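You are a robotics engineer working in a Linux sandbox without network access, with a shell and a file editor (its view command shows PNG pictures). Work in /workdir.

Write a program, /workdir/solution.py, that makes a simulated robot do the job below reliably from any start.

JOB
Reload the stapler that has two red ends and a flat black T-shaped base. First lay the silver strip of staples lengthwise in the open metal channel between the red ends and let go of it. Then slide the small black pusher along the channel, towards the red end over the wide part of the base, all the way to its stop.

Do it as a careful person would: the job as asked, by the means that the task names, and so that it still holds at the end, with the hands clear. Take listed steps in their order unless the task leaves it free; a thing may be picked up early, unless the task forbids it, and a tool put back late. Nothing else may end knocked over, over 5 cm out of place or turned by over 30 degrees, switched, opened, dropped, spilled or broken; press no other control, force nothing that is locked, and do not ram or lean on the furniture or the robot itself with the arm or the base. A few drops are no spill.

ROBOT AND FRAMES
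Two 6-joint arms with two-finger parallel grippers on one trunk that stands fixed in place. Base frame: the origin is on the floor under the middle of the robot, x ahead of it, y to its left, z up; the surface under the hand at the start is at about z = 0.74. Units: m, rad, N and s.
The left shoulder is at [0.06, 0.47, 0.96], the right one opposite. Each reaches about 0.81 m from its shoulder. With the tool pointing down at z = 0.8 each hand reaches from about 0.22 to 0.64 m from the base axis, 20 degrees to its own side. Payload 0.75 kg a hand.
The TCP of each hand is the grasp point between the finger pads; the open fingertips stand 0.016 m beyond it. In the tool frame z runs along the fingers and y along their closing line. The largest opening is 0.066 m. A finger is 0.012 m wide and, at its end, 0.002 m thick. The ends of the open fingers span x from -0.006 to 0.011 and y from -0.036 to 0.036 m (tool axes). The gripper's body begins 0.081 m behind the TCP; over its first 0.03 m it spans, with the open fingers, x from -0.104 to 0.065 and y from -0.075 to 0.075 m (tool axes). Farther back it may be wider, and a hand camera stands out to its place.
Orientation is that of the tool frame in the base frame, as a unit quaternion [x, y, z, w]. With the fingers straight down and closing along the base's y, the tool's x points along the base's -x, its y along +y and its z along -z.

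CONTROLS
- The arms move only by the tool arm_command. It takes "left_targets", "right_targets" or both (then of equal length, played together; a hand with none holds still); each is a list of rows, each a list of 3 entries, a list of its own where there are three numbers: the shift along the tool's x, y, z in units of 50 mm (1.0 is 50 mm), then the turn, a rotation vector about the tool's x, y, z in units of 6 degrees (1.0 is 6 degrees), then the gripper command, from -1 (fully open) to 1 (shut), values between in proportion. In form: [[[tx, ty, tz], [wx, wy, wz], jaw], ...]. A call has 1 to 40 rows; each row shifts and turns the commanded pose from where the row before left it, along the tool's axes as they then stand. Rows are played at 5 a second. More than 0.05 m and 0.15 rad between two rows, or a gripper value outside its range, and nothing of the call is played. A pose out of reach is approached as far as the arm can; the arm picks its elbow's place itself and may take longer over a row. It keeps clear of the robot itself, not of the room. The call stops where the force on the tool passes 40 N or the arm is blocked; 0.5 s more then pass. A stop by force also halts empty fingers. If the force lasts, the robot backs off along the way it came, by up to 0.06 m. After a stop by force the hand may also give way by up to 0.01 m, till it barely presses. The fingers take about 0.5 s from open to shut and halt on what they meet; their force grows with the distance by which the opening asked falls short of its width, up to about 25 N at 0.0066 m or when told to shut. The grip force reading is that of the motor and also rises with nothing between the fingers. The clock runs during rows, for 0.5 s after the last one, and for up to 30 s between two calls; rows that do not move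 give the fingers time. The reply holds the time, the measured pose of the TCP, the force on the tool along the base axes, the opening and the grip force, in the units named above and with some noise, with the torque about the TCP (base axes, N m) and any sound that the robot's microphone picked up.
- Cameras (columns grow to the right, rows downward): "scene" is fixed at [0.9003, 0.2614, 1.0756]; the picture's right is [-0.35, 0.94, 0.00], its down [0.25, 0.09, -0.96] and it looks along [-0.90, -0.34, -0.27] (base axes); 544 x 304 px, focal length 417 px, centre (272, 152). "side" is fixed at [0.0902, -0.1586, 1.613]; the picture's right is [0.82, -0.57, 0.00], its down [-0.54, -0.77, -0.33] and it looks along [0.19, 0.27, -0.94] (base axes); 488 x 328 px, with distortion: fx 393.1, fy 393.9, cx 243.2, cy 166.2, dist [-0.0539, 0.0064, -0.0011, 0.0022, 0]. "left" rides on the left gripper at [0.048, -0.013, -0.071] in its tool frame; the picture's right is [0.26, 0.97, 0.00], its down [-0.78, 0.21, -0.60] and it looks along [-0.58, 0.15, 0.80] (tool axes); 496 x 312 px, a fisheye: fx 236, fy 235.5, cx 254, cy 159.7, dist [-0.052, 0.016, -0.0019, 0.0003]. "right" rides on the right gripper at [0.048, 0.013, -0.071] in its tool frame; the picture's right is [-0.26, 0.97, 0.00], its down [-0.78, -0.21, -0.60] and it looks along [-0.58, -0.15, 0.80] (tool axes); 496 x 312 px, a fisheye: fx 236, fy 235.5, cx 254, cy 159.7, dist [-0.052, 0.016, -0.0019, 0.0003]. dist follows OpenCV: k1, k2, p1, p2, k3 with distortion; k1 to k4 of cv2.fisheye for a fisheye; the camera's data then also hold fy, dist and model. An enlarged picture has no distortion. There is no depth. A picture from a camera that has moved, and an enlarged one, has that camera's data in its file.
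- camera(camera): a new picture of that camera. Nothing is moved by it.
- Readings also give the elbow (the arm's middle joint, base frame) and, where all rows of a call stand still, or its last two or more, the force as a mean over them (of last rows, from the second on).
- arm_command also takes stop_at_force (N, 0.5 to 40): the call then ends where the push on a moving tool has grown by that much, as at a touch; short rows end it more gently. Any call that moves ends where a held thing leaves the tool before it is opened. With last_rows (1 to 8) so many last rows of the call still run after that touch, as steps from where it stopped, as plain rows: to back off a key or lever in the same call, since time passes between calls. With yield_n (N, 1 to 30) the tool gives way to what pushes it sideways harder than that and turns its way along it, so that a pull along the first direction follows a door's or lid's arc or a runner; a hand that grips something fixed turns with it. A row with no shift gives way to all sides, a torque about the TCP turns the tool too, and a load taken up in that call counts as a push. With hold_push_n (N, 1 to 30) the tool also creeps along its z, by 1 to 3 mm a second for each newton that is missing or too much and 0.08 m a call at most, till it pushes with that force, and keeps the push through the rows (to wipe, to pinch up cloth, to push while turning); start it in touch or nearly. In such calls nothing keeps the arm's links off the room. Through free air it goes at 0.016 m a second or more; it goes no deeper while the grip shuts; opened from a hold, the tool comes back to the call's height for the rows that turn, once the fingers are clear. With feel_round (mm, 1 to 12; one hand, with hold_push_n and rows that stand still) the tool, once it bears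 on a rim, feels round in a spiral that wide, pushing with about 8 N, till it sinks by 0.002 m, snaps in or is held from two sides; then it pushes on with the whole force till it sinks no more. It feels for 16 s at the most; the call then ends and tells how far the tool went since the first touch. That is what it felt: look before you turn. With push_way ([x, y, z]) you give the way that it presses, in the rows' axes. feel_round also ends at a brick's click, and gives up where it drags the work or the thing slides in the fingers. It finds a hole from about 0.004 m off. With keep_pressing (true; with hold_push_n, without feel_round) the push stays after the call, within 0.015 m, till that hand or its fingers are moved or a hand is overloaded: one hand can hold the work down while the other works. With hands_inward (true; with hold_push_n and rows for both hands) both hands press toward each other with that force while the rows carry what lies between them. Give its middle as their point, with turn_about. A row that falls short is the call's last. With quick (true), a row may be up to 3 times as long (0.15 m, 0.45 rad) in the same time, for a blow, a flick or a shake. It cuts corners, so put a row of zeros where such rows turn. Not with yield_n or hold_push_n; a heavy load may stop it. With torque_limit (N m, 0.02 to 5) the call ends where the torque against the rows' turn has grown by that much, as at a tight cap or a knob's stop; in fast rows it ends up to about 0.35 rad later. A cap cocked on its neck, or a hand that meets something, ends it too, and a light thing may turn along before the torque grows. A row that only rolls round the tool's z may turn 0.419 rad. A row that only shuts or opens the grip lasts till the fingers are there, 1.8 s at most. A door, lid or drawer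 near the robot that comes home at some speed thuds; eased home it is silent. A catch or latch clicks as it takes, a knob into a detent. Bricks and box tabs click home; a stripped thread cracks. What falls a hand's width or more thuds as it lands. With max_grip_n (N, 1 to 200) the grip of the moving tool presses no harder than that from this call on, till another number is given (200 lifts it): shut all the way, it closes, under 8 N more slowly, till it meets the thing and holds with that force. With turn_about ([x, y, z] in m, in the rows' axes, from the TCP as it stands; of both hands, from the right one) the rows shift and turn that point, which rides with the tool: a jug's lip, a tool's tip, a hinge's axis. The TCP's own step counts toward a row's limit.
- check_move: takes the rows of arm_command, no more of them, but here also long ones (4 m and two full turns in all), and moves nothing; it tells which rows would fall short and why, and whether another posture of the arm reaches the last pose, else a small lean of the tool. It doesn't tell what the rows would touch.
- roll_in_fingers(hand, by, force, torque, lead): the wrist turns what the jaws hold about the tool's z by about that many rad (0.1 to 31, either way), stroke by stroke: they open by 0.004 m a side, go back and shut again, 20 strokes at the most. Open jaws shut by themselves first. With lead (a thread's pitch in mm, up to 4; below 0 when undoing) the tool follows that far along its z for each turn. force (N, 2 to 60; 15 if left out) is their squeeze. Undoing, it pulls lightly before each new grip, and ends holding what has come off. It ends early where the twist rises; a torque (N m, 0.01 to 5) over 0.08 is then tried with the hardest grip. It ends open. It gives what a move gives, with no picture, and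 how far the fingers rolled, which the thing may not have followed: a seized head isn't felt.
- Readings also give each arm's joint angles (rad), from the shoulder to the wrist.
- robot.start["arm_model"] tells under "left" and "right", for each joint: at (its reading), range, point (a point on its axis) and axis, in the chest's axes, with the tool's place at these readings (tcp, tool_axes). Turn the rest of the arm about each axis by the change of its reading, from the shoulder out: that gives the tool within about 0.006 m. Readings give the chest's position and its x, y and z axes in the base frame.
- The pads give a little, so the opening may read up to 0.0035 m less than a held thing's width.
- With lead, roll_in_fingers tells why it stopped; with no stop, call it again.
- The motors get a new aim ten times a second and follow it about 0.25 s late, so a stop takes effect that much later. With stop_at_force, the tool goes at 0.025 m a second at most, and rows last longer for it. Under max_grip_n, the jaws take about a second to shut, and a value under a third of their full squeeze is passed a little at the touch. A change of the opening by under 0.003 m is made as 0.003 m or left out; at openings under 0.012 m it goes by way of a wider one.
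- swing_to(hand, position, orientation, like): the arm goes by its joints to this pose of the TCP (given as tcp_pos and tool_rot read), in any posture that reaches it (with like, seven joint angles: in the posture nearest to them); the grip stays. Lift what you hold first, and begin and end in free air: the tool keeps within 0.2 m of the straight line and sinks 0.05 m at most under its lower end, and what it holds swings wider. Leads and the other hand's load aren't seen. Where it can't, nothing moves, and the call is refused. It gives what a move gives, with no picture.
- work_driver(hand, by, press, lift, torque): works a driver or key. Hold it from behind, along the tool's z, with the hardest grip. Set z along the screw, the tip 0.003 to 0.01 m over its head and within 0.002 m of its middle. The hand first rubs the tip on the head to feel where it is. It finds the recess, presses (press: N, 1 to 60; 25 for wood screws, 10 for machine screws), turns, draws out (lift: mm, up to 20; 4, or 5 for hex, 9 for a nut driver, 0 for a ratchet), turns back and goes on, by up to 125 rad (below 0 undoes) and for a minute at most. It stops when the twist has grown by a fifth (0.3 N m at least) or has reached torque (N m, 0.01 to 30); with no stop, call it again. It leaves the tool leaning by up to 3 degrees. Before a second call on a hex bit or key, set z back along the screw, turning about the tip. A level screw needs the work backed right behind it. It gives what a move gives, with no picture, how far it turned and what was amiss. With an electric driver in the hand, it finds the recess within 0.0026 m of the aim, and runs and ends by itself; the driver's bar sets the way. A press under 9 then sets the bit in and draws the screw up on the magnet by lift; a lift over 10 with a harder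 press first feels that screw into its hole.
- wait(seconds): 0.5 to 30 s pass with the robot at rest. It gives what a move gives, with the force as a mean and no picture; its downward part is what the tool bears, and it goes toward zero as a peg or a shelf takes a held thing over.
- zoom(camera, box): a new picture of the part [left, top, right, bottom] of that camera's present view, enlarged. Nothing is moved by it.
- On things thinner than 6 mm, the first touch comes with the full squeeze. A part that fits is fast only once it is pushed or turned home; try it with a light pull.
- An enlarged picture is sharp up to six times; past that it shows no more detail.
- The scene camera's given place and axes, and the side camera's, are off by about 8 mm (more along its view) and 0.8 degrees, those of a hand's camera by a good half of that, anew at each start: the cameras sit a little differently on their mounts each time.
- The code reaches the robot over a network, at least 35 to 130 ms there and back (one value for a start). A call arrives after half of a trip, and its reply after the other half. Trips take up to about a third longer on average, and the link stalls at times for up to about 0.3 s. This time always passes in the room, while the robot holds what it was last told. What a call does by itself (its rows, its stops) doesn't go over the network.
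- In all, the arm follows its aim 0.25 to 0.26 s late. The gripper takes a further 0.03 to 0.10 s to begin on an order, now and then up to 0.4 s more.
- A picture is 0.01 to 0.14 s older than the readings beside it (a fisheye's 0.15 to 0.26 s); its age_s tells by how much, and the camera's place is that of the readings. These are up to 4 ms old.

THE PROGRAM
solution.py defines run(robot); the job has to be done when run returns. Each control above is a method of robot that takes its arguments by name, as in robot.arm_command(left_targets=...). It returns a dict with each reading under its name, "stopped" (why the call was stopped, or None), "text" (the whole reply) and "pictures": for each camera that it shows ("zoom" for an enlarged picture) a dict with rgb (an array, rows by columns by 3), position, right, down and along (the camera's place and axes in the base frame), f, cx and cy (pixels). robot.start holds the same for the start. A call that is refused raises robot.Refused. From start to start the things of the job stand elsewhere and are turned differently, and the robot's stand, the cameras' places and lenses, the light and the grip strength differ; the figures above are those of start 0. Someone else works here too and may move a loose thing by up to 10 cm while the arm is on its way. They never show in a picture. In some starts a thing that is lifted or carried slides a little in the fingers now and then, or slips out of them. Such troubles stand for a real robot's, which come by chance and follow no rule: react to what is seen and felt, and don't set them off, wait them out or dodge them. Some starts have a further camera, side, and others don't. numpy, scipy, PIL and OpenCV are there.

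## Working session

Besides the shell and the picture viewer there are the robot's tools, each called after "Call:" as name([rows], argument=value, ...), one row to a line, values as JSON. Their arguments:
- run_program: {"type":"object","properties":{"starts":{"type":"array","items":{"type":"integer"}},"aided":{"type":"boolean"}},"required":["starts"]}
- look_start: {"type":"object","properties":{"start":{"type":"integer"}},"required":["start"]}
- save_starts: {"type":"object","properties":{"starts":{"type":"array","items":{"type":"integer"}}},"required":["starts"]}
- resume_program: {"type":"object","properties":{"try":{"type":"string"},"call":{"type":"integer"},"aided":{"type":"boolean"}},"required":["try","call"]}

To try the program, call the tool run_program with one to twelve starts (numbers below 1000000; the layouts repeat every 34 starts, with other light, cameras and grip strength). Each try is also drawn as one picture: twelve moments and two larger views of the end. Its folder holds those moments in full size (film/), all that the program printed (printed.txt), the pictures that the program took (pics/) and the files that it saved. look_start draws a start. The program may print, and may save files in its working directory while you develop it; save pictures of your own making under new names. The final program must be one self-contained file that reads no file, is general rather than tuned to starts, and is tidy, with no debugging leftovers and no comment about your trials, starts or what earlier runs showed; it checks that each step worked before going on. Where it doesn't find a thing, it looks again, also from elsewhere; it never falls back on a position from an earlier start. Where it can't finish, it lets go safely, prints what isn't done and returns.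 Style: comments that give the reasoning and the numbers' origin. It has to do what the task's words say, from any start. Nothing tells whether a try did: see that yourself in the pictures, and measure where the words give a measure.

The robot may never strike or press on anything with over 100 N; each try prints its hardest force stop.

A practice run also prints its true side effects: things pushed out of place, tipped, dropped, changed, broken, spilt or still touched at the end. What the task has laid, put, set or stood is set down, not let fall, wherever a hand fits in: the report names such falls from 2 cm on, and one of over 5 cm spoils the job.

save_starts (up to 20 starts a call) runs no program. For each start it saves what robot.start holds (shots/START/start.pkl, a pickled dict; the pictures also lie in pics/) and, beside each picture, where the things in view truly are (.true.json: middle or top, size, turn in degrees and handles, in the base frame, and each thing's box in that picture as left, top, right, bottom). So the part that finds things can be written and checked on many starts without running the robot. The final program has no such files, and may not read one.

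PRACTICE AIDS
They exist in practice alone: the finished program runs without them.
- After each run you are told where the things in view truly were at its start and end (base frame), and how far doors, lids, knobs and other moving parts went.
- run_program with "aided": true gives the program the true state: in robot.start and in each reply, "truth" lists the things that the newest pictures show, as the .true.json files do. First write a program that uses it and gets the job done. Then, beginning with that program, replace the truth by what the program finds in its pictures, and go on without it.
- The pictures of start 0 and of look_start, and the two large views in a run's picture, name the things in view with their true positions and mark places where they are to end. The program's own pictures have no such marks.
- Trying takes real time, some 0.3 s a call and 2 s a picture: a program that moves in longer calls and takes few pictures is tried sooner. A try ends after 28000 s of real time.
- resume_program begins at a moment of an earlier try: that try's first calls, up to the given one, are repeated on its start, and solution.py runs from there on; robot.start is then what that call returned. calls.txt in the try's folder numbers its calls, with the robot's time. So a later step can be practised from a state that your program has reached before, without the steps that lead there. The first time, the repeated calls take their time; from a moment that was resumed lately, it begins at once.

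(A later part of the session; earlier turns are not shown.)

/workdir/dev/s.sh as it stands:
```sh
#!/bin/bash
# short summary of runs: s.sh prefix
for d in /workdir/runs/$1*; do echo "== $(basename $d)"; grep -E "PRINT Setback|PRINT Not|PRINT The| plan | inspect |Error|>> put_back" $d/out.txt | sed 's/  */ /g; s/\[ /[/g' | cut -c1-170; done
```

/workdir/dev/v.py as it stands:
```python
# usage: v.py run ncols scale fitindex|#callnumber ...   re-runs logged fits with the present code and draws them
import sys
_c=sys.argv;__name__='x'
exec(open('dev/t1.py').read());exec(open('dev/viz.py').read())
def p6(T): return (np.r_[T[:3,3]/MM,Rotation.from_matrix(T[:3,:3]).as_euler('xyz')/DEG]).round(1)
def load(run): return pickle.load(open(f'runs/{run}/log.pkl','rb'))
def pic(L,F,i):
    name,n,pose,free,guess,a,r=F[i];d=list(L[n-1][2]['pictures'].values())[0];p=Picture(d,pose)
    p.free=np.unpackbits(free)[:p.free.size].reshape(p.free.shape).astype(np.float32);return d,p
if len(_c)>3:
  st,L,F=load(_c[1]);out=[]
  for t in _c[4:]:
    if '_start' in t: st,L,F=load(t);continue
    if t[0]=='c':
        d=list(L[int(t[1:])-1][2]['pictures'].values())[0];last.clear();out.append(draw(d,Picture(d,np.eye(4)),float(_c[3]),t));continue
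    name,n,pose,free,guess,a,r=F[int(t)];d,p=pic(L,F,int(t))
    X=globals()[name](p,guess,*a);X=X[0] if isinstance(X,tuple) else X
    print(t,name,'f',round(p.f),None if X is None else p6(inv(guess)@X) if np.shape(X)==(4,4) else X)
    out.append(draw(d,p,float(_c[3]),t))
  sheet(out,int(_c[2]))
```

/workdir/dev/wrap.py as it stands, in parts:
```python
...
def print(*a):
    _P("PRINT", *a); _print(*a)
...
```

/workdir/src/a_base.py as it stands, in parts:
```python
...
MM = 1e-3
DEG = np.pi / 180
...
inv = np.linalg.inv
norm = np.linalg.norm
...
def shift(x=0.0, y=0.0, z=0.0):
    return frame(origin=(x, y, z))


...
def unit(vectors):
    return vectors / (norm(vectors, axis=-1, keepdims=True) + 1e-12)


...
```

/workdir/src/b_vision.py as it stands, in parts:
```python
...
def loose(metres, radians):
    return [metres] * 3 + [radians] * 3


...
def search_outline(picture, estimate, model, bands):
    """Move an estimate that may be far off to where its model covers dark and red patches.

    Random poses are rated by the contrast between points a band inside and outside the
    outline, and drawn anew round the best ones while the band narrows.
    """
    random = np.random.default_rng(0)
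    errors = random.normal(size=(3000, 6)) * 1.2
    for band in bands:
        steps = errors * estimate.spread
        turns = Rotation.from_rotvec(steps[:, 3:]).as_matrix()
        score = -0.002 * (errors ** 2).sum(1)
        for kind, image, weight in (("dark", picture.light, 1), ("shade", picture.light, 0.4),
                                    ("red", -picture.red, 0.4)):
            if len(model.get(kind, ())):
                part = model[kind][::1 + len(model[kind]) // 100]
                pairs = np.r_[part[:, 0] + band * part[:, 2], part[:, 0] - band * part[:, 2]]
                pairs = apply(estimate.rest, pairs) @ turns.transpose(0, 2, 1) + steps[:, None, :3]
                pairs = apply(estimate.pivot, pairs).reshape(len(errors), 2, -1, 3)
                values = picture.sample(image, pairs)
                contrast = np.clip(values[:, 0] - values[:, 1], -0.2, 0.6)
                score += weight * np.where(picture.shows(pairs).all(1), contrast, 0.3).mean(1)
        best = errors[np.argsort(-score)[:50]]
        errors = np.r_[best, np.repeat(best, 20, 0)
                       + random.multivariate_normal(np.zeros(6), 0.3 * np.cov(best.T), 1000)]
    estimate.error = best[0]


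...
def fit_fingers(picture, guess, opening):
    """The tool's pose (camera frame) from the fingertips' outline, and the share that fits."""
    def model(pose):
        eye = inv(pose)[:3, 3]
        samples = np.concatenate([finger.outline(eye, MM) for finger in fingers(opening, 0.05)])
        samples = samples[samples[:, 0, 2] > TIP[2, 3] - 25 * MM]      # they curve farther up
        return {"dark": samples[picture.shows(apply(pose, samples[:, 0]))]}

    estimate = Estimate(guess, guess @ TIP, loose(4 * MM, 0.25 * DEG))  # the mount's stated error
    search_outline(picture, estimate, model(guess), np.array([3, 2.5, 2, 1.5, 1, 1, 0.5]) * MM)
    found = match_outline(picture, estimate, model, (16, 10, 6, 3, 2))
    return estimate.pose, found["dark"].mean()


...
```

Call:
run_program(starts=[9,10,11,12,13,16,17,18,20,21], aided=true)

```text
start 9: the program ran to its end; ended at 109 s after 63 calls; force stops 0; side effects: none; picture: runs/010_start9/film.png
truly, at the start (base frame, m): staple strip middle [0.238, 0.239, 0.744], turned -16.0 degrees; booklet stapler staple channel top [0.34, -0.08, 0.776], turned 180.0 degrees; booklet stapler staple pusher middle [0.34, -0.15, 0.793], slid to 0.0 (shut 0.0, open 0.046); booklet stapler arm middle [0.34, -0.01, 0.785], turned to -0.0 degrees (shut 0.0, open 5.0); booklet stapler middle [0.34, -0.05, 0.765], turned 180.0 degrees; rubber stamp middle [0.5, -0.27, 0.753], turned -90.0 degrees; rubber stamp middle [0.44, -0.34, 0.753], turned -84.0 degrees; ink cube middle [0.54, 0.12, 0.755], turned -100.0 degrees; card blank middle [0.46, 0.26, 0.741], turned -91.0 degrees; gift tag middle [0.633, -0.19, 0.741], turned -85.0 degrees; gift tag middle [0.633, -0.1, 0.741], turned -94.0 degrees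; open ink pad middle [0.62, -0.32, 0.747], turned -90.0 degrees; envelope middle [0.46, -0.49, 0.741], turned -88.0 degrees; card blank middle [0.46, 0.42, 0.741], turned -88.0 degrees; card blank middle [0.62, 0.3, 0.741], turned -91.0 degrees; stamp platform lid middle [0.702, 0.09, 0.762], turned to -0.8 degrees (shut 0.0, open 168.0)
truly, at the end (base frame, m): staple strip middle [0.338, -0.046, 0.78], turned 0.0 degrees; booklet stapler staple channel top [0.339, -0.078, 0.776], turned 180.0 degrees; booklet stapler staple pusher middle [0.339, -0.102, 0.793], slid to 0.046 (shut 0.0, open 0.046); rubber stamp middle [0.44, -0.34, 0.753], turned -84.0 degrees; envelope middle [0.46, -0.49, 0.741], turned -88.0 degrees; card blank middle [0.46, 0.42, 0.741], turned -88.0 degrees; card scrap middle [0.47, 0.59, 0.741], turned -80.0 degrees; card blank middle [0.46, 0.26, 0.741], turned -91.0 degrees; rubber stamp middle [0.5, -0.27, 0.753], turned -90.0 degrees; card scrap middle [0.46, 0.67, 0.742], turned -65.0 degrees; powdered card middle [0.47, -0.67, 0.741], turned -92.0 degrees; card scrap middle [0.47, 0.68, 0.741], turned -110.0 degrees; die press die lid middle [0.6, 0.626, 0.8], turned to -0.7 degrees (shut 0.0, open 115.0); die press cutting plate middle [0.6, 0.63, 0.791], slid to 0.0 (shut 0.0, open 0.28); card scrap middle [0.64, -0.45, 0.741], turned -105.0 degrees; open ink pad middle [0.62, -0.32, 0.747], turned -90.0 degrees
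truly, parts that move: booklet stapler staple pusher slides from 0 (shut) to 46 (open) mm: 0 at the start, 0 to 46 on the way, 46 at the end; booklet stapler arm turns from 0 (shut) to 5 (open) degrees: -0 at the start, -0 to -0 on the way, -0 at the end; stamp platform lid turns from 0 (shut) to 168 (open) degrees: -0.8 at the start, -0.8 to -0.8 on the way, -0.8 at the end; die press die lid turns from 0 (shut) to 115 (open) degrees: -0.7 at the start, -0.7 to -0.7 on the way, -0.7 at the end; die press cutting plate slides from 0 (shut) to 280 (open) mm: 0 at the start, 0 to 0 on the way, 0 at the end
Done: the strip lies in the channel and the pusher is at its stop.

start 10: the program ran to its end; ended at 105 s after 64 calls; force stops 0; side effects: none; picture: runs/010_start10/film.png
truly, at the start (base frame, m): staple strip middle [0.28, 0.271, 0.744], turned -24.0 degrees; booklet stapler staple channel top [0.34, -0.08, 0.776], turned 180.0 degrees; booklet stapler staple pusher middle [0.34, -0.15, 0.793], slid to 0.0 (shut 0.0, open 0.046); card blank middle [0.46, 0.26, 0.741], turned -91.0 degrees; booklet stapler arm middle [0.34, -0.01, 0.785], turned to -0.0 degrees (shut 0.0, open 5.0); ink cube middle [0.54, 0.12, 0.755], turned -100.0 degrees; booklet stapler middle [0.34, -0.05, 0.765], turned 180.0 degrees; card blank middle [0.46, 0.42, 0.741], turned -88.0 degrees; card blank middle [0.62, 0.3, 0.741], turned -91.0 degrees; rubber stamp middle [0.5, -0.27, 0.753], turned -90.0 degrees; rubber stamp middle [0.44, -0.34, 0.753], turned -84.0 degrees; stamp platform lid middle [0.702, 0.09, 0.762], turned to -0.8 degrees (shut 0.0, open 168.0); stamp platform middle [0.71, 0.09, 0.753], turned -90.0 degrees; gift tag middle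 [0.633, -0.1, 0.741], turned -94.0 degrees; gift tag middle [0.633, -0.19, 0.741], turned -85.0 degrees
truly, at the end (base frame, m): staple strip middle [0.342, -0.048, 0.78], turned 0.0 degrees; booklet stapler staple channel top [0.34, -0.08, 0.776], turned 180.0 degrees; booklet stapler staple pusher middle [0.34, -0.104, 0.793], slid to 0.046 (shut 0.0, open 0.046); envelope middle [0.46, -0.49, 0.741], turned -88.0 degrees; rubber stamp middle [0.44, -0.34, 0.753], turned -84.0 degrees; card blank middle [0.46, 0.42, 0.741], turned -88.0 degrees; card scrap middle [0.47, 0.59, 0.741], turned -80.0 degrees; card blank middle [0.46, 0.26, 0.741], turned -91.0 degrees; rubber stamp middle [0.5, -0.27, 0.753], turned -90.0 degrees; card scrap middle [0.46, 0.67, 0.742], turned -65.0 degrees; powdered card middle [0.47, -0.67, 0.741], turned -92.0 degrees; card scrap middle [0.47, 0.68, 0.741], turned -110.0 degrees; die press die lid middle [0.6, 0.626, 0.8], turned to -0.7 degrees (shut 0.0, open 115.0); die press cutting plate middle [0.6, 0.63, 0.791], slid to 0.0 (shut 0.0, open 0.28); card scrap middle [0.64, -0.45, 0.741], turned -105.0 degrees; open ink pad middle [0.62, -0.32, 0.747], turned -90.0 degrees
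truly, parts that move: booklet stapler staple pusher slides from 0 (shut) to 46 (open) mm: 0 at the start, 0 to 46 on the way, 46 at the end; booklet stapler arm turns from 0 (shut) to 5 (open) degrees: -0 at the start, -0 to -0 on the way, -0 at the end; stamp platform lid turns from 0 (shut) to 168 (open) degrees: -0.8 at the start, -0.8 to -0.8 on the way, -0.8 at the end; die press die lid turns from 0 (shut) to 115 (open) degrees: -0.7 at the start, -0.7 to -0.7 on the way, -0.7 at the end; die press cutting plate slides from 0 (shut) to 280 (open) mm: 0 at the start, 0 to 0 on the way, 0 at the end; die press crank turns from 0 (shut) to 360 (open) degrees: 0 at the start, 0 to 0 on the way, 0 at the end
Done: the strip lies in the channel and the pusher is at its stop.

start 11: the program ran to its end; ended at 127 s after 83 calls; force stops 0; side effects: none; picture: runs/010_start11/film.png
truly, at the start (base frame, m): staple strip middle [0.243, 0.253, 0.744], turned -57.0 degrees; booklet stapler staple channel top [0.34, -0.08, 0.776], turned 180.0 degrees; booklet stapler staple pusher middle [0.34, -0.15, 0.793], slid to 0.0 (shut 0.0, open 0.046); booklet stapler arm middle [0.34, -0.01, 0.785], turned to -0.0 degrees (shut 0.0, open 5.0); booklet stapler middle [0.34, -0.05, 0.765], turned 180.0 degrees; rubber stamp middle [0.5, -0.27, 0.753], turned -90.0 degrees; rubber stamp middle [0.44, -0.34, 0.753], turned -84.0 degrees; ink cube middle [0.54, 0.12, 0.755], turned -100.0 degrees; card blank middle [0.46, 0.26, 0.741], turned -91.0 degrees; gift tag middle [0.633, -0.19, 0.741], turned -85.0 degrees; open ink pad middle [0.62, -0.32, 0.747], turned -90.0 degrees; gift tag middle [0.633, -0.1, 0.741], turned -94.0 degrees; envelope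 middle [0.46, -0.49, 0.741], turned -88.0 degrees; card blank middle [0.46, 0.42, 0.741], turned -88.0 degrees; card blank middle [0.62, 0.3, 0.741], turned -91.0 degrees; stamp platform lid middle [0.702, 0.09, 0.762], turned to -0.8 degrees (shut 0.0, open 168.0)
truly, at the end (base frame, m): staple strip middle [0.342, -0.048, 0.78], turned 2.0 degrees; booklet stapler staple channel top [0.341, -0.08, 0.776], turned -180.0 degrees; booklet stapler staple pusher middle [0.341, -0.105, 0.793], slid to 0.0458 (shut 0.0, open 0.046); rubber stamp middle [0.44, -0.34, 0.753], turned -84.0 degrees; envelope middle [0.46, -0.49, 0.741], turned -88.0 degrees; card blank middle [0.46, 0.42, 0.741], turned -88.0 degrees; card scrap middle [0.47, 0.59, 0.741], turned -80.0 degrees; card blank middle [0.46, 0.26, 0.741], turned -91.0 degrees; rubber stamp middle [0.5, -0.27, 0.753], turned -90.0 degrees; card scrap middle [0.46, 0.67, 0.742], turned -65.0 degrees; powdered card middle [0.47, -0.67, 0.741], turned -92.0 degrees; card scrap middle [0.47, 0.68, 0.741], turned -110.0 degrees; die press die lid middle [0.6, 0.626, 0.8], turned to -0.7 degrees (shut 0.0, open 115.0); die press cutting plate middle [0.6, 0.63, 0.791], slid to 0.0 (shut 0.0, open 0.28); card scrap middle [0.64, -0.45, 0.741], turned -105.0 degrees; open ink pad middle [0.62, -0.32, 0.747], turned -90.0 degrees
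truly, parts that move: booklet stapler staple pusher slides from 0 (shut) to 46 (open) mm: 0 at the start, 0 to 45.9 on the way, 45.8 at the end; booklet stapler arm turns from 0 (shut) to 5 (open) degrees: -0 at the start, -0 to 0.1 on the way, -0 at the end; stamp platform lid turns from 0 (shut) to 168 (open) degrees: -0.8 at the start, -0.8 to -0.8 on the way, -0.8 at the end; die press die lid turns from 0 (shut) to 115 (open) degrees: -0.7 at the start, -0.7 to -0.7 on the way, -0.7 at the end; die press cutting plate slides from 0 (shut) to 280 (open) mm: 0 at the start, 0 to 0 on the way, 0 at the end
Setback: the strip is not where it was
Done: the strip lies in the channel and the pusher is at its stop.

start 12: the program ran to its end; ended at 113 s after 60 calls; force stops 0; side effects: none; picture: runs/010_start12/film.png
truly, at the start (base frame, m): staple strip middle [0.282, 0.282, 0.744], turned 0.0 degrees; booklet stapler staple channel top [0.34, -0.08, 0.776], turned 180.0 degrees; booklet stapler staple pusher middle [0.34, -0.15, 0.793], slid to 0.0 (shut 0.0, open 0.046); booklet stapler arm middle [0.34, -0.01, 0.785], turned to -0.0 degrees (shut 0.0, open 5.0); booklet stapler middle [0.34, -0.05, 0.765], turned 180.0 degrees; ink cube middle [0.54, 0.12, 0.755], turned -100.0 degrees; card blank middle [0.46, 0.26, 0.741], turned -91.0 degrees; rubber stamp middle [0.5, -0.27, 0.753], turned -90.0 degrees; rubber stamp middle [0.44, -0.34, 0.753], turned -84.0 degrees; card blank middle [0.46, 0.42, 0.741], turned -88.0 degrees
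truly, at the end (base frame, m): staple strip middle [0.339, -0.048, 0.78], turned 180.0 degrees; booklet stapler staple channel top [0.339, -0.08, 0.776], turned 180.0 degrees; booklet stapler staple pusher middle [0.339, -0.104, 0.793], slid to 0.046 (shut 0.0, open 0.046); card blank middle [0.46, 0.42, 0.741], turned -88.0 degrees; rubber stamp middle [0.44, -0.34, 0.753], turned -84.0 degrees; envelope middle [0.46, -0.49, 0.741], turned -88.0 degrees; card scrap middle [0.47, 0.59, 0.741], turned -80.0 degrees; card blank middle [0.46, 0.26, 0.741], turned -91.0 degrees; rubber stamp middle [0.5, -0.27, 0.753], turned -90.0 degrees; card scrap middle [0.46, 0.67, 0.742], turned -65.0 degrees; powdered card middle [0.47, -0.67, 0.741], turned -92.0 degrees; card scrap middle [0.47, 0.68, 0.741], turned -110.0 degrees; die press die lid middle [0.6, 0.626, 0.8], turned to -0.7 degrees (shut 0.0, open 115.0); die press cutting plate middle [0.6, 0.63, 0.791], slid to 0.0 (shut 0.0, open 0.28); card scrap middle [0.64, -0.45, 0.741], turned -105.0 degrees; open ink pad middle [0.62, -0.32, 0.747], turned -90.0 degrees
truly, parts that move: booklet stapler staple pusher slides from 0 (shut) to 46 (open) mm: 0 at the start, 0 to 46 on the way, 46 at the end; booklet stapler arm turns from 0 (shut) to 5 (open) degrees: -0 at the start, -0 to -0 on the way, -0 at the end; die press die lid turns from 0 (shut) to 115 (open) degrees: -0.7 at the start, -0.7 to -0.7 on the way, -0.7 at the end; die press cutting plate slides from 0 (shut) to 280 (open) mm: 0 at the start, 0 to 0 on the way, 0 at the end; die press crank turns from 0 (shut) to 360 (open) degrees: 0 at the start, 0 to 0 on the way, 0 at the end; stamp platform lid turns from 0 (shut) to 168 (open) degrees: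 -0.8 at the start, -0.8 to -0.8 on the way, -0.8 at the end
Done: the strip lies in the channel and the pusher is at its stop.

start 13: the program ran to its end; ended at 104 s after 63 calls; force stops 0; side effects: none; picture: runs/010_start13/film.png
truly, at the start (base frame, m): staple strip middle [0.384, 0.292, 0.744], turned 92.0 degrees; booklet stapler staple channel top [0.39, -0.08, 0.776], turned 180.0 degrees; booklet stapler staple pusher middle [0.39, -0.15, 0.793], slid to 0.0 (shut 0.0, open 0.046); booklet stapler arm middle [0.39, -0.01, 0.785], turned to -0.0 degrees (shut 0.0, open 5.0); booklet stapler middle [0.39, -0.05, 0.765], turned 180.0 degrees; rubber stamp middle [0.55, -0.27, 0.753], turned -90.0 degrees; rubber stamp middle [0.49, -0.34, 0.753], turned -84.0 degrees; ink cube middle [0.59, 0.12, 0.755], turned -100.0 degrees; card blank middle [0.51, 0.26, 0.741], turned -91.0 degrees
truly, at the end (base frame, m): staple strip middle [0.391, -0.048, 0.78], turned 180.0 degrees; booklet stapler staple channel top [0.39, -0.08, 0.776], turned 180.0 degrees; booklet stapler staple pusher middle [0.39, -0.104, 0.793], slid to 0.046 (shut 0.0, open 0.046); rubber stamp middle [0.49, -0.34, 0.753], turned -84.0 degrees; card blank middle [0.51, 0.42, 0.741], turned -88.0 degrees; envelope middle [0.51, -0.49, 0.741], turned -88.0 degrees; card scrap middle [0.52, 0.59, 0.741], turned -80.0 degrees; card blank middle [0.51, 0.26, 0.741], turned -91.0 degrees; rubber stamp middle [0.55, -0.27, 0.753], turned -90.0 degrees; powdered card middle [0.52, -0.67, 0.741], turned -92.0 degrees; die press die lid middle [0.65, 0.626, 0.8], turned to -0.7 degrees (shut 0.0, open 115.0); die press cutting plate middle [0.65, 0.63,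 0.791], slid to 0.0 (shut 0.0, open 0.28); card scrap middle [0.69, -0.45, 0.741], turned -105.0 degrees; open ink pad middle [0.67, -0.32, 0.747], turned -90.0 degrees; card blank middle [0.67, 0.3, 0.741], turned -91.0 degrees
truly, parts that move: booklet stapler staple pusher slides from 0 (shut) to 46 (open) mm: 0 at the start, 0 to 46 on the way, 46 at the end; booklet stapler arm turns from 0 (shut) to 5 (open) degrees: -0 at the start, -0 to -0 on the way, -0 at the end; die press die lid turns from 0 (shut) to 115 (open) degrees: -0.7 at the start, -0.7 to -0.7 on the way, -0.7 at the end; die press cutting plate slides from 0 (shut) to 280 (open) mm: 0 at the start, 0 to 0 on the way, 0 at the end; stamp platform lid turns from 0 (shut) to 168 (open) degrees: -0.8 at the start, -0.8 to -0.8 on the way, -0.8 at the end
Done: the strip lies in the channel and the pusher is at its stop.

start 16: the program ran to its end; ended at 128 s after 72 calls; force stops 0; side effects: none; picture: runs/010_start16/film.png
truly, at the start (base frame, m): staple strip middle [0.399, 0.274, 0.744], turned -26.0 degrees; booklet stapler staple channel top [0.39, -0.08, 0.776], turned 180.0 degrees; booklet stapler staple pusher middle [0.39, -0.15, 0.793], slid to 0.0 (shut 0.0, open 0.046); booklet stapler arm middle [0.39, -0.01, 0.785], turned to -0.0 degrees (shut 0.0, open 5.0); booklet stapler middle [0.39, -0.05, 0.765], turned 180.0 degrees; card blank middle [0.51, 0.26, 0.741], turned -91.0 degrees; ink cube middle [0.59, 0.12, 0.755], turned -100.0 degrees; rubber stamp middle [0.55, -0.27, 0.753], turned -90.0 degrees; rubber stamp middle [0.49, -0.34, 0.753], turned -84.0 degrees; card blank middle [0.51, 0.42, 0.741], turned -88.0 degrees
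truly, at the end (base frame, m): staple strip middle [0.39, -0.048, 0.78], turned 180.0 degrees; booklet stapler staple channel top [0.39, -0.08, 0.776], turned 180.0 degrees; booklet stapler staple pusher middle [0.39, -0.104, 0.793], slid to 0.046 (shut 0.0, open 0.046); rubber stamp middle [0.49, -0.34, 0.753], turned -84.0 degrees; envelope middle [0.51, -0.49, 0.741], turned -88.0 degrees; card blank middle [0.51, 0.42, 0.741], turned -88.0 degrees; card scrap middle [0.52, 0.59, 0.741], turned -80.0 degrees; card blank middle [0.51, 0.26, 0.741], turned -91.0 degrees; rubber stamp middle [0.55, -0.27, 0.753], turned -90.0 degrees; card scrap middle [0.51, 0.67, 0.742], turned -65.0 degrees; powdered card middle [0.52, -0.67, 0.741], turned -92.0 degrees; card scrap middle [0.52, 0.68, 0.741], turned -110.0 degrees; die press die lid middle [0.65, 0.626, 0.8], turned to -0.7 degrees (shut 0.0, open 115.0); die press cutting plate middle [0.65, 0.63, 0.791], slid to 0.0 (shut 0.0, open 0.28); card scrap middle [0.69, -0.45, 0.741], turned -105.0 degrees; open ink pad middle [0.67, -0.32, 0.747], turned -90.0 degrees
truly, parts that move: booklet stapler staple pusher slides from 0 (shut) to 46 (open) mm: 0 at the start, 0 to 46 on the way, 46 at the end; booklet stapler arm turns from 0 (shut) to 5 (open) degrees: -0 at the start, -0 to -0 on the way, -0 at the end; die press die lid turns from 0 (shut) to 115 (open) degrees: -0.7 at the start, -0.7 to -0.7 on the way, -0.7 at the end; die press cutting plate slides from 0 (shut) to 280 (open) mm: 0 at the start, 0 to 0 on the way, 0 at the end; stamp platform lid turns from 0 (shut) to 168 (open) degrees: -0.8 at the start, -0.8 to -0.8 on the way, -0.8 at the end
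Setback: the strip is not where it was
Done: the strip lies in the channel and the pusher is at its stop.

start 17: the program ran to its end; ended at 118 s after 73 calls; force stops 0; side effects: none; picture: runs/010_start17/film.png
truly, at the start (base frame, m): staple strip middle [0.313, 0.26, 0.744], turned -89.0 degrees; booklet stapler staple channel top [0.34, -0.08, 0.776], turned 180.0 degrees; booklet stapler staple pusher middle [0.34, -0.15, 0.793], slid to 0.0 (shut 0.0, open 0.046); booklet stapler arm middle [0.34, -0.01, 0.785], turned to -0.0 degrees (shut 0.0, open 5.0); rubber stamp middle [0.5, -0.27, 0.753], turned -90.0 degrees; rubber stamp middle [0.44, -0.34, 0.753], turned -84.0 degrees; booklet stapler middle [0.34, -0.05, 0.765], turned 180.0 degrees; gift tag middle [0.633, -0.19, 0.741], turned -85.0 degrees; open ink pad middle [0.62, -0.32, 0.747], turned -90.0 degrees; ink cube middle [0.54, 0.12, 0.755], turned -100.0 degrees; gift tag middle [0.633, -0.1, 0.741], turned -94.0 degrees; card blank middle [0.46, 0.26, 0.741], turned -91.0 degrees; envelope middle [0.46, -0.49, 0.741], turned -88.0 degrees
truly, at the end (base frame, m): staple strip middle [0.338, -0.048, 0.78], turned 0.0 degrees; booklet stapler staple channel top [0.34, -0.08, 0.776], turned 180.0 degrees; booklet stapler staple pusher middle [0.34, -0.104, 0.793], slid to 0.046 (shut 0.0, open 0.046); rubber stamp middle [0.44, -0.34, 0.753], turned -84.0 degrees; envelope middle [0.46, -0.49, 0.741], turned -88.0 degrees; card blank middle [0.46, 0.42, 0.741], turned -88.0 degrees; card scrap middle [0.47, 0.59, 0.741], turned -80.0 degrees; rubber stamp middle [0.5, -0.27, 0.753], turned -90.0 degrees; card blank middle [0.46, 0.26, 0.741], turned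 -91.0 degrees; card scrap middle [0.46, 0.67, 0.742], turned -65.0 degrees; powdered card middle [0.47, -0.67, 0.741], turned -92.0 degrees; card scrap middle [0.47, 0.68, 0.741], turned -110.0 degrees; die press die lid middle [0.6, 0.626, 0.8], turned to -0.7 degrees (shut 0.0, open 115.0); die press cutting plate middle [0.6, 0.63, 0.791], slid to 0.0 (shut 0.0, open 0.28); card scrap middle [0.64, -0.45, 0.741], turned -105.0 degrees; open ink pad middle [0.62, -0.32, 0.747], turned -90.0 degrees
truly, parts that move: booklet stapler staple pusher slides from 0 (shut) to 46 (open) mm: 0 at the start, 0 to 46 on the way, 46 at the end; booklet stapler arm turns from 0 (shut) to 5 (open) degrees: -0 at the start, -0 to -0 on the way, -0 at the end; die press die lid turns from 0 (shut) to 115 (open) degrees: -0.7 at the start, -0.7 to -0.7 on the way, -0.7 at the end; die press cutting plate slides from 0 (shut) to 280 (open) mm: 0 at the start, 0 to 0 on the way, 0 at the end; stamp platform lid turns from 0 (shut) to 168 (open) degrees: -0.8 at the start, -0.8 to -0.8 on the way, -0.8 at the end
Setback: the strip does not show in the fingers
Done: the strip lies in the channel and the pusher is at its stop.

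start 18: the program ran to its end; ended at 117 s after 64 calls; force stops 0; side effects: none; picture: runs/010_start18/film.png
truly, at the start (base frame, m): staple strip middle [0.33, 0.362, 0.744], turned -18.0 degrees; booklet stapler staple channel top [0.39, -0.03, 0.776], turned -180.0 degrees; booklet stapler staple pusher middle [0.39, -0.1, 0.793], slid to 0.0 (shut 0.0, open 0.046); booklet stapler arm middle [0.39, 0.04, 0.785], turned to -0.0 degrees (shut 0.0, open 5.0); booklet stapler middle [0.39, 0.0, 0.765], turned -180.0 degrees; card blank middle [0.51, 0.31, 0.741], turned -91.0 degrees; ink cube middle [0.59, 0.17, 0.755], turned -100.0 degrees; rubber stamp middle [0.49, -0.29, 0.753], turned -84.0 degrees; rubber stamp middle [0.55, -0.22, 0.753], turned -90.0 degrees; card blank middle [0.51, 0.47, 0.741], turned -88.0 degrees; card blank middle [0.67, 0.35, 0.741], turned -91.0 degrees; gift tag middle [0.683, -0.14, 0.741], turned -85.0 degrees; gift tag middle [0.683, -0.05, 0.741], turned -94.0 degrees
truly, at the end (base frame, m): staple strip middle [0.39, 0.002, 0.78], turned 180.0 degrees; booklet stapler staple channel top [0.39, -0.03, 0.776], turned -180.0 degrees; booklet stapler staple pusher middle [0.39, -0.054, 0.793], slid to 0.046 (shut 0.0, open 0.046); envelope middle [0.51, -0.44, 0.741], turned -88.0 degrees; card blank middle [0.51, 0.47, 0.741], turned -88.0 degrees; rubber stamp middle [0.49, -0.29, 0.753], turned -84.0 degrees; card blank middle [0.51, 0.31, 0.741], turned -91.0 degrees; powdered card middle [0.52, -0.62, 0.741], turned -92.0 degrees; card scrap middle [0.52, 0.64, 0.741], turned -80.0 degrees; rubber stamp middle [0.55, -0.22, 0.753], turned -90.0 degrees; card scrap middle [0.51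, 0.72, 0.742], turned -65.0 degrees; card scrap middle [0.52, 0.73, 0.741], turned -110.0 degrees; card blank middle [0.67, 0.35, 0.741], turned -91.0 degrees; die press die lid middle [0.65, 0.676, 0.8], turned to -0.7 degrees (shut 0.0, open 115.0); card scrap middle [0.69, -0.4, 0.741], turned -105.0 degrees; die press cutting plate middle [0.65, 0.68, 0.791], slid to 0.0 (shut 0.0, open 0.28)
truly, parts that move: booklet stapler staple pusher slides from 0 (shut) to 46 (open) mm: 0 at the start, 0 to 46 on the way, 46 at the end; booklet stapler arm turns from 0 (shut) to 5 (open) degrees: -0 at the start, -0 to -0 on the way, -0 at the end; die press die lid turns from 0 (shut) to 115 (open) degrees: -0.7 at the start, -0.7 to -0.7 on the way, -0.7 at the end; die press cutting plate slides from 0 (shut) to 280 (open) mm: 0 at the start, 0 to 0 on the way, 0 at the end; stamp platform lid turns from 0 (shut) to 168 (open) degrees: -0.8 at the start, -0.8 to -0.8 on the way, -0.8 at the end
Done: the strip lies in the channel and the pusher is at its stop.

start 20: the program ran to its end; ended at 121 s after 78 calls; force stops 0; side effects: none; picture: runs/010_start20/film.png
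truly, at the start (base frame, m): staple strip middle [0.248, 0.189, 0.744], turned 24.0 degrees; booklet stapler staple channel top [0.34, -0.08, 0.776], turned 180.0 degrees; booklet stapler staple pusher middle [0.34, -0.15, 0.793], slid to 0.0 (shut 0.0, open 0.046); rubber stamp middle [0.44, -0.34, 0.753], turned -84.0 degrees; rubber stamp middle [0.5, -0.27, 0.753], turned -90.0 degrees; booklet stapler arm middle [0.34, -0.01, 0.785], turned to -0.0 degrees (shut 0.0, open 5.0); open ink pad middle [0.62, -0.32, 0.747], turned -90.0 degrees; envelope middle [0.46, -0.49, 0.741], turned -88.0 degrees; gift tag middle [0.633, -0.19, 0.741], turned -85.0 degrees; booklet stapler middle [0.34, -0.05, 0.765], turned 180.0 degrees; card blank middle [0.46, 0.26, 0.741], turned -91.0 degrees; ink cube middle [0.54, 0.12, 0.755], turned -100.0 degrees; card scrap middle [0.64, -0.45, 0.741], turned -105.0 degrees; gift tag middle [0.633, -0.1, 0.741], turned -94.0 degrees; eyelet press lever middle [0.821, -0.12, 0.941], turned to -0.0 degrees (shut 0.0, open 46.0); card blank middle [0.46, 0.42, 0.741], turned -88.0 degrees
truly, at the end (base frame, m): staple strip middle [0.34, -0.048, 0.78], turned -180.0 degrees; booklet stapler staple channel top [0.34, -0.08, 0.776], turned -180.0 degrees; booklet stapler staple pusher middle [0.34, -0.104, 0.793], slid to 0.046 (shut 0.0, open 0.046); rubber stamp middle [0.44, -0.34, 0.753], turned -84.0 degrees; envelope middle [0.46, -0.49, 0.741], turned -88.0 degrees; card blank middle [0.46, 0.42, 0.741], turned -88.0 degrees; card scrap middle [0.47, 0.59, 0.741], turned -80.0 degrees; card blank middle [0.46, 0.26, 0.741], turned -91.0 degrees; rubber stamp middle [0.5, -0.27, 0.753], turned -90.0 degrees; card scrap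 middle [0.46, 0.67, 0.742], turned -65.0 degrees; powdered card middle [0.47, -0.67, 0.741], turned -92.0 degrees; card scrap middle [0.47, 0.68, 0.741], turned -110.0 degrees; die press die lid middle [0.6, 0.626, 0.8], turned to -0.7 degrees (shut 0.0, open 115.0); die press cutting plate middle [0.6, 0.63, 0.791], slid to 0.0 (shut 0.0, open 0.28); card scrap middle [0.64, -0.45, 0.741], turned -105.0 degrees; open ink pad middle [0.62, -0.32, 0.747], turned -90.0 degrees
truly, parts that move: booklet stapler staple pusher slides from 0 (shut) to 46 (open) mm: 0 at the start, 0 to 46 on the way, 46 at the end; booklet stapler arm turns from 0 (shut) to 5 (open) degrees: -0 at the start, -0 to -0 on the way, -0 at the end; eyelet press lever turns from 0 (shut) to 46 (open) degrees: -0 at the start, -0 to -0 on the way, -0 at the end; die press die lid turns from 0 (shut) to 115 (open) degrees: -0.7 at the start, -0.7 to -0.7 on the way, -0.7 at the end; die press cutting plate slides from 0 (shut) to 280 (open) mm: 0 at the start, 0 to 0 on the way, 0 at the end; stamp platform lid turns from 0 (shut) to 168 (open) degrees: -0.8 at the start, -0.8 to -0.8 on the way, -0.8 at the end
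Done: the strip lies in the channel and the pusher is at its stop.

start 21: the program ran to its end; ended at 438 s after 157 calls; force stops 0; side effects: none; picture: runs/010_start21/film.png
truly, at the start (base frame, m): staple strip middle [0.233, 0.187, 0.744], turned -64.0 degrees; booklet stapler staple channel top [0.34, -0.08, 0.776], turned 180.0 degrees; booklet stapler staple pusher middle [0.34, -0.15, 0.793], slid to 0.0 (shut 0.0, open 0.046); booklet stapler arm middle [0.34, -0.01, 0.785], turned to -0.0 degrees (shut 0.0, open 5.0); booklet stapler middle [0.34, -0.05, 0.765], turned 180.0 degrees; ink cube middle [0.54, 0.12, 0.755], turned -100.0 degrees; card blank middle [0.46, 0.26, 0.741], turned -91.0 degrees; rubber stamp middle [0.5, -0.27, 0.753], turned -90.0 degrees; rubber stamp middle [0.44, -0.34, 0.753], turned -84.0 degrees; gift tag middle [0.633, -0.1, 0.741], turned -94.0 degrees; stamp platform lid middle [0.702, 0.09, 0.762], turned to -0.8 degrees (shut 0.0, open 168.0); gift tag middle [0.633, -0.19, 0.741], turned -85.0 degrees; card blank middle [0.62, 0.3, 0.741], turned -91.0 degrees; stamp platform middle [0.71, 0.09, 0.753], turned -90.0 degrees
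truly, at the end (base frame, m): staple strip middle [0.233, 0.187, 0.744], turned -64.0 degrees; booklet stapler staple channel top [0.34, -0.08, 0.776], turned 180.0 degrees; booklet stapler staple pusher middle [0.34, -0.15, 0.793], slid to 0.0 (shut 0.0, open 0.046); card blank middle [0.46, 0.42, 0.741], turned -88.0 degrees; rubber stamp middle [0.44, -0.34, 0.753], turned -84.0 degrees; envelope middle [0.46, -0.49, 0.741], turned -88.0 degrees; card scrap middle [0.47, 0.59, 0.741], turned -80.0 degrees; card blank middle [0.46, 0.26, 0.741], turned -91.0 degrees; rubber stamp middle [0.5, -0.27, 0.753], turned -90.0 degrees; card scrap middle [0.46, 0.67, 0.742], turned -65.0 degrees; powdered card middle [0.47, -0.67, 0.741], turned -92.0 degrees; card scrap middle [0.47, 0.68, 0.741], turned -110.0 degrees; die press die lid middle [0.6, 0.626, 0.8], turned to -0.7 degrees (shut 0.0, open 115.0); die press cutting plate middle [0.6, 0.63, 0.791], slid to 0.0 (shut 0.0, open 0.28); card scrap middle [0.64, -0.45, 0.741], turned -105.0 degrees; open ink pad middle [0.62, -0.32, 0.747], turned -90.0 degrees
truly, parts that move: booklet stapler staple pusher slides from 0 (shut) to 46 (open) mm: 0 at the start, 0 to 0 on the way, 0 at the end; booklet stapler arm turns from 0 (shut) to 5 (open) degrees: -0 at the start, -0 to -0 on the way, -0 at the end; stamp platform lid turns from 0 (shut) to 168 (open) degrees: -0.8 at the start, -0.8 to -0.8 on the way, -0.8 at the end; die press die lid turns from 0 (shut) to 115 (open) degrees: -0.7 at the start, -0.7 to -0.7 on the way, -0.7 at the end; die press cutting plate slides from 0 (shut) to 280 (open) mm: 0 at the start, 0 to 0 on the way, 0 at the end
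Setback: the right camera does not make out its fingers
Setback: the right camera does not make out its fingers
Setback: the right camera does not make out its fingers
Setback: the right camera does not make out its fingers
Setback: the right camera does not make out its fingers
Setback: the right camera does not make out its fingers
Setback: the right camera does not make out its fingers
Setback: the right camera does not make out its fingers
Setback: the right camera does not make out its fingers
Setback: the right camera does not make out its fingers
Setback: the right camera does not make out its fingers
Setback: the right camera does not make out its fingers
Setback: the right camera does not make out its fingers
Setback: the right camera does not make out its fingers
Not done: the strip is not in the channel, and the pusher is not at its stop.
```

```bash
cd /workdir && grep fit_fingers runs/010_start21/out.txt | head -8; python3 dev/v.py 010_start21 2 1.0 0 1 2 3 4 5; dev/s.sh 010 | uniq | grep -v inspect
```

```text
#2 fit0 fit_fingers [-5.6  2.2  0.7  0.   0.  -0. ] 1.0
#4 fit1 fit_fingers [ 8.2  2.9 -4.9  0.  -0.   0. ] 0.5581395348837209
#6 fit2 fit_fingers [ 7.7  3.5 -3.5 -0.1 -0.   0.1] 0.6356589147286822
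#8 fit3 fit_fingers [ 7.6  3.5 -3.3 -0.1 -0.   0.1] 0.627906976744186
#10 fit4 fit_fingers [ 7.6  3.5 -3.3 -0.1 -0.   0.1] 0.5968992248062015
#13 fit5 fit_fingers [ 8.2  3.1 -5.1 -0.1 -0.   0.1] 0.689922480620155
#15 fit6 fit_fingers [ 7.4  3.2 -2.5 -0.  -0.   0. ] 0.36153846153846153
#17 fit7 fit_fingers [ 7.6  3.5 -3.3 -0.1 -0.   0.1] 0.6356589147286822
0 fit_fingers f 363 [-5.6  2.2  0.7  0.   0.  -0. ]
1 fit_fingers f 364 [ 8.2  2.9 -4.9  0.  -0.   0. ]
2 fit_fingers f 364 [ 7.7  3.5 -3.5 -0.1 -0.   0.1]
3 fit_fingers f 364 [ 7.6  3.5 -3.3 -0.1 -0.   0.1]
4 fit_fingers f 364 [ 7.6  3.5 -3.3 -0.1 -0.   0.1]
5 fit_fingers f 364 [ 8.2  3.1 -5.1 -0.1 -0.   0.1]
== 010_start10
 plan left 0.56 strip [282.5 272. 749.9 0. 0. -114.9] grasp [0. 0. -4.2 -0. -24. 0. ] target [-20. 0. 44. 0. 0. 180.] cpu 0.8
== 010_start11
 plan left 0.56 strip [238.3 247.5 748.5 0. 0. -146.8] grasp [0. 0. -4.2 -0. -24. 0. ] target [-20. 0. 44. 0. 0. 180.] cpu 0.5
PRINT Setback: the strip is not where it was
 plan left 0.56 strip [265. 312. 748.1 0. 0. -147. ] grasp [0. 0. -4.2 -0. -24. 0. ] target [-20. 0. 44. 0. 0. 180.] cpu 0.7
== 010_start12
 plan left 0.62 strip [277.9 283.5 752.5 0. 0. 90.3] grasp [0. 0. -4.8 -0. -16. 0. ] target [-20. 0. 44. 0. 0. 180.] cpu 0.9
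== 010_start13
 plan left 1.35 strip [387.2 286.9 752.1 0. 0. -178.3] grasp [0. 0. -4.2 -0. -24. 0. ] target [-20. 0. 44. 0. 0. 180.] cpu 1.2
== 010_start16
 plan left 0.62 strip [397.9 290.4 753.8 0. 0. 63.3] grasp [0. 0. -4.2 -0. -24. 0. ] target [-20. 0. 44. 0. 0. 180.] cpu 1.1
PRINT Setback: the strip is not where it was
 plan left 0.57 strip [379.7 342.5 753.3 0. 0. 63.3] grasp [0. 0. -4.2 -0. -24. 0. ] target [-20. 0. 44. 0. 0. 180.] cpu 1.1
== 010_start17
 plan left 0.56 strip [313. 254.1 749.8 0. 0. -178.6] grasp [0. 0. -4.2 -0. -24. 0. ] target [-20. 0. 44. 0. 0. 180.] cpu 0.9
PRINT Setback: the strip does not show in the fingers
== 010_start18
 plan left 0.28 strip [329.8 358.7 748. 0. 0. 70.7] grasp [0. 0. -4.8 -0. -16. 0. ] target [-20. 0. 44. 0. 0. 180.] cpu 1.1
== 010_start20
 plan left 1.27 strip [243.3 171.6 752.7 0. 0. 114.3] grasp [0. -0.3 -2.5 8.7 -23.8 -3.5] target [-20. 0. 44. 0. 0. 180.] cpu 0.6
== 010_start21
PRINT Setback: the right camera does not make out its fingers
PRINT Not done: the strip is not in the channel, and the pusher is not at its stop.
== 010_start9
 plan left 3.06 strip [229.6 233.4 749. 0. 0. -106.8] grasp [0. 0.2 -3.2 -8.3 -15.8 2.3] target [-20. 0. 44. 0. 0. 180.] cpu 0.5
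```

View /workdir/dev/m1.png

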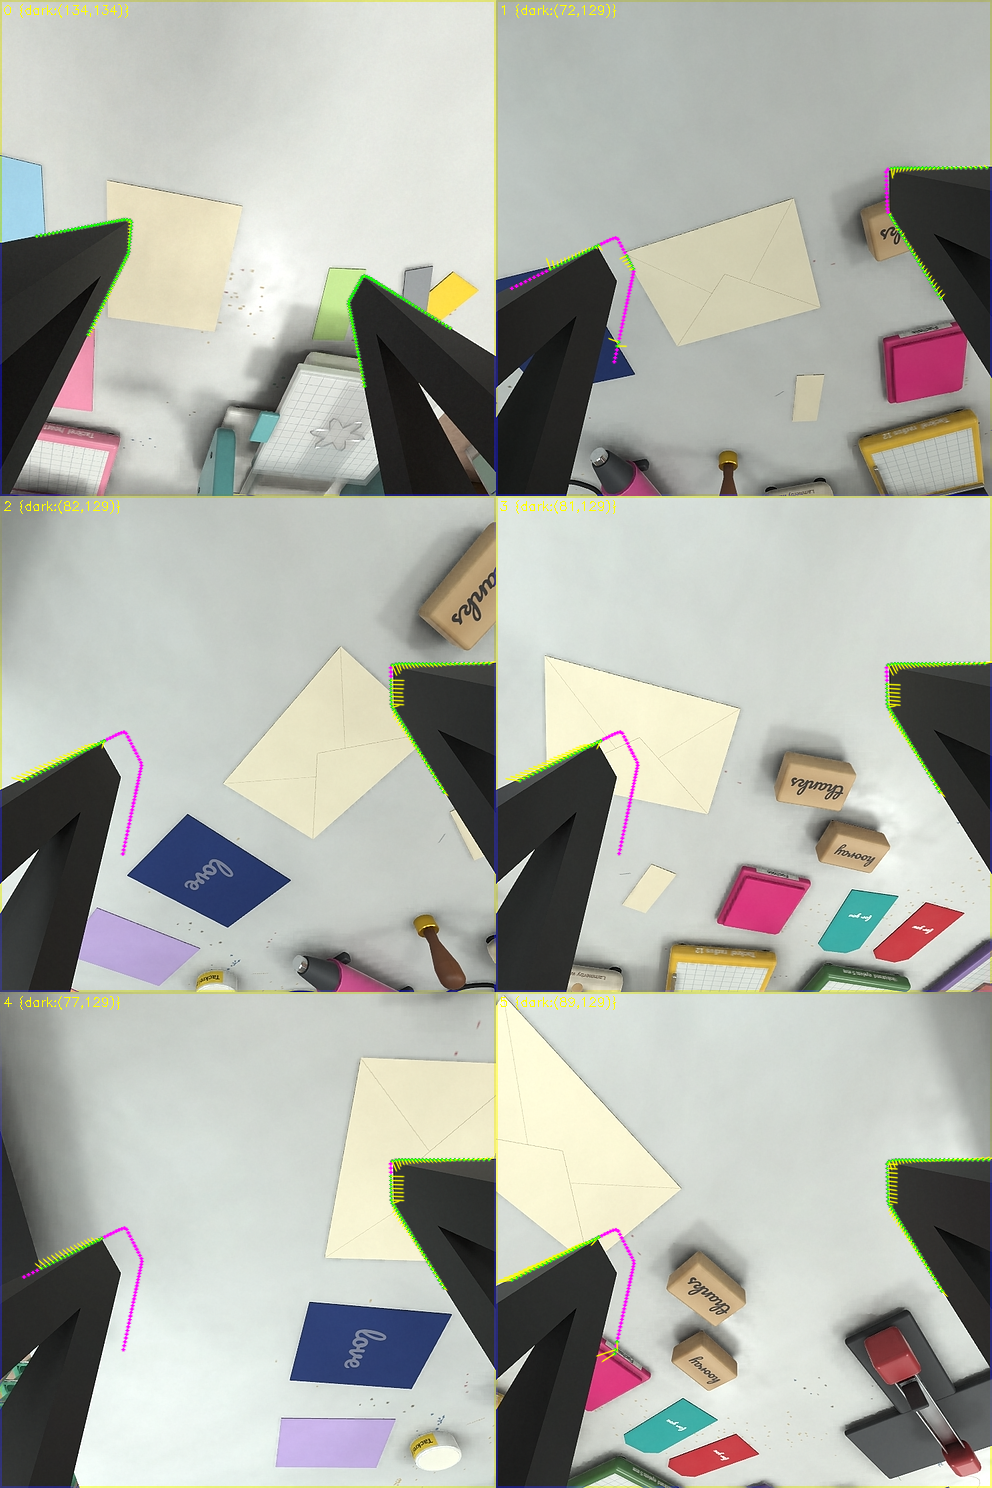

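```bash
cd /workdir && cat dev/t1.py | head -30; nproc; cat > dev/t11.py <<'E'
# stress test of fit_fingers: logged pictures, guesses displaced
import sys,glob
_c0=sys.argv;sys.argv=sys.argv[:1]
exec(open('dev/v.py').read())
rng=np.random.default_rng(1);bad=0;n=0;seen=set();errs=[]
for run in sorted(glob.glob('runs/0[01]*'))[::-1]:
    run=run[5:]
    if run[3:] in seen or run<'006':continue
    seen.add(run[3:]);st,L,F=load(run)
    idx=[i for i,f in enumerate(F) if f[0]=='fit_fingers'][:3]
    for i in idx:
        name,_,pose,free,guess,a,r=F[i];d,p=pic(L,F,i);t=time.time()
        X,sh=fit_fingers(p,guess,*a);t=time.time()-t
        out=[]
        for k in range(4):
            g=X@shift(*(unit(rng.normal(size=3))*.016));Y,s2=fit_fingers(p,g,*a);e=norm(p6(inv(X)@Y)[:3]);n+=1
            if e>.8: bad+=1;out.append((round(e,1),round(s2,2)))
        if sh<.93 or out or run=='010_start21':print(run,i,p6(inv(guess)@X),round(sh,2),'was',round(r[1],2),out,round(t,2))
        if sh>.92:errs.append(p6(inv(guess)@X))
print(bad,n,np.std(errs,0),abs(np.array(errs)).max(0))
E
python3 - <<'E'
s=open('/workdir/src/b_vision.py').read()
s=s.replace("""        errors = np.r_[best, np.repeat(best, 20, 0)
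                       + random.multivariate_normal(np.zeros(6), 0.3 * np.cov(best.T), 1000)]
""","""        scatter = 0.3 * np.cov(best.T) + np.diag(np.r_[0.4 * band / estimate.spread[:3], 0, 0, 0] ** 2)
        errors = np.r_[best, np.repeat(best, 20, 0) + random.multivariate_normal(np.zeros(6), scatter, 1000)]
""")
s=s.replace("loose(4 * MM, 0.25 * DEG))  # the mount's","loose(6 * MM, 0.25 * DEG))  # the mount's")
s=s.replace("np.array([3, 2.5, 2, 1.5, 1, 1, 0.5]) * MM","np.geomspace(4, 0.5, 14) * MM")
open('/workdir/src/b_vision.py','w').write(s)
E
python3 dev/t11.py
```

```text
import pickle,time,sys
exec(open('src/a_base.py').read()+open('src/b_vision.py').read())
np.set_printoptions(precision=2,suppress=True,linewidth=200)
def tool(r,h): return frame(Rotation.from_quat(r[h+'_tool_rot']).as_matrix(),r[h+'_tcp_pos'])
def d6(a,b): return difference(a,b)/([MM]*3+[DEG]*3)
if __name__=='__main__':
  L=pickle.load(open('runs/004_start0/log.pkl','rb'))
  W=shift(.34,-.05,.74)@turn(z=90*DEG);S=shift(.303,.213,.748)@turn(z=37*DEG)
  for i in list(range(5,23))+[25,29,30,32,33,35,36,38,39]:
    h='right' if i<29 else 'left'
    d=L[i][1]['pictures']['zoom'];p=Picture(d,camera_pose(d));T=tool(L[i][2],h);M=inv(p.pose)@T;w=L[i][2][h+'_grip_width']
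    t=time.time();M2,sh=fit_fingers(p,M,w);t1=time.time()-t
    p.free=p.without([f.moved(M2) for f in fingers(w,.07)],2*MM)
    print(i,'fing',d6(np.eye(4),inv(M)@M2),round(sh,2),round(t1,1),end=' ')
    t=time.time()
    if h=='right':
        X=fit_stapler(p,inv(p.pose)@W,M,loose(.012,3*DEG))
        print('stap',None if X is None else d6(T,W@inv(X)@M2),round(time.time()-t,1))
    else:
        g=seam_guesses(p,S[:3,3],.03);print(len(g),d6(S,g[0]),round(time.time()-t,1),end=' ')
        X=fit_strip(p,inv(p.pose)@g[0],loose(.015,5*DEG))
        print('strip',None if X is None else d6(T,S@inv(X)@M2),round(time.time()-t,1))
  for i in(31,34,37):
        d=L[i][1]['pictures']['zoom'];p=Picture(d,camera_pose(d))
        g=seam_guesses(p,S[:3,3],.03);X=fit_strip(p,inv(p.pose)@g[0],loose(.015,1*DEG));print(d6(S,g[0]),None if X is None else d6(S,p.pose@X))
2
010_start9 1 [ 5.3 -4.4  1.1 -0.   0.   0.1] 0.86 was 0.86 [] 0.15
010_start21 0 [-5.6  2.2  0.7  0.   0.  -0. ] 1.0 was 1.0 [] 0.15
010_start21 1 [ 10.4   1.5 -12.1   0.1  -0.   -0.1] 0.92 was 0.56 [] 0.15
010_start21 2 [ 10.4   1.5 -12.1   0.1  -0.   -0.1] 1.0 was 0.64 [] 0.15
010_start20 1 [ 3.4 -1.3 -1.2 -0.  -0.   0. ] 0.83 was 0.83 [] 0.15
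010_start17 1 [ 0.5 -0.7  0.1  0.1 -0.  -0.2] 0.9 was 0.9 [] 0.14
010_start11 1 [-1.3  2.1  3.   0.1 -0.  -0.1] 0.9 was 0.9 [] 0.15
009_start6 1 [ 3.3  2.2 -0.8 -0.   0.  -0. ] 0.87 was 0.86 [] 0.14
009_start5 1 [ 12.1   0.8 -10.2   0.    0.   -0. ] 0.9 was 0.54 [] 0.15
008_start14 1 [-3.5 -1.7  7.  -0.  -0.   0.1] 0.87 was 0.87 [] 0.14
007_start0 1 [ 3.9  0.8 -3.9  0.  -0.  -0.1] 0.84 was 0.83 [] 0.14
0 220 [4.23 2.95 4.44 0.07 0.   0.1 ] [12.   5.7 12.1  0.1  0.   0.2]
```

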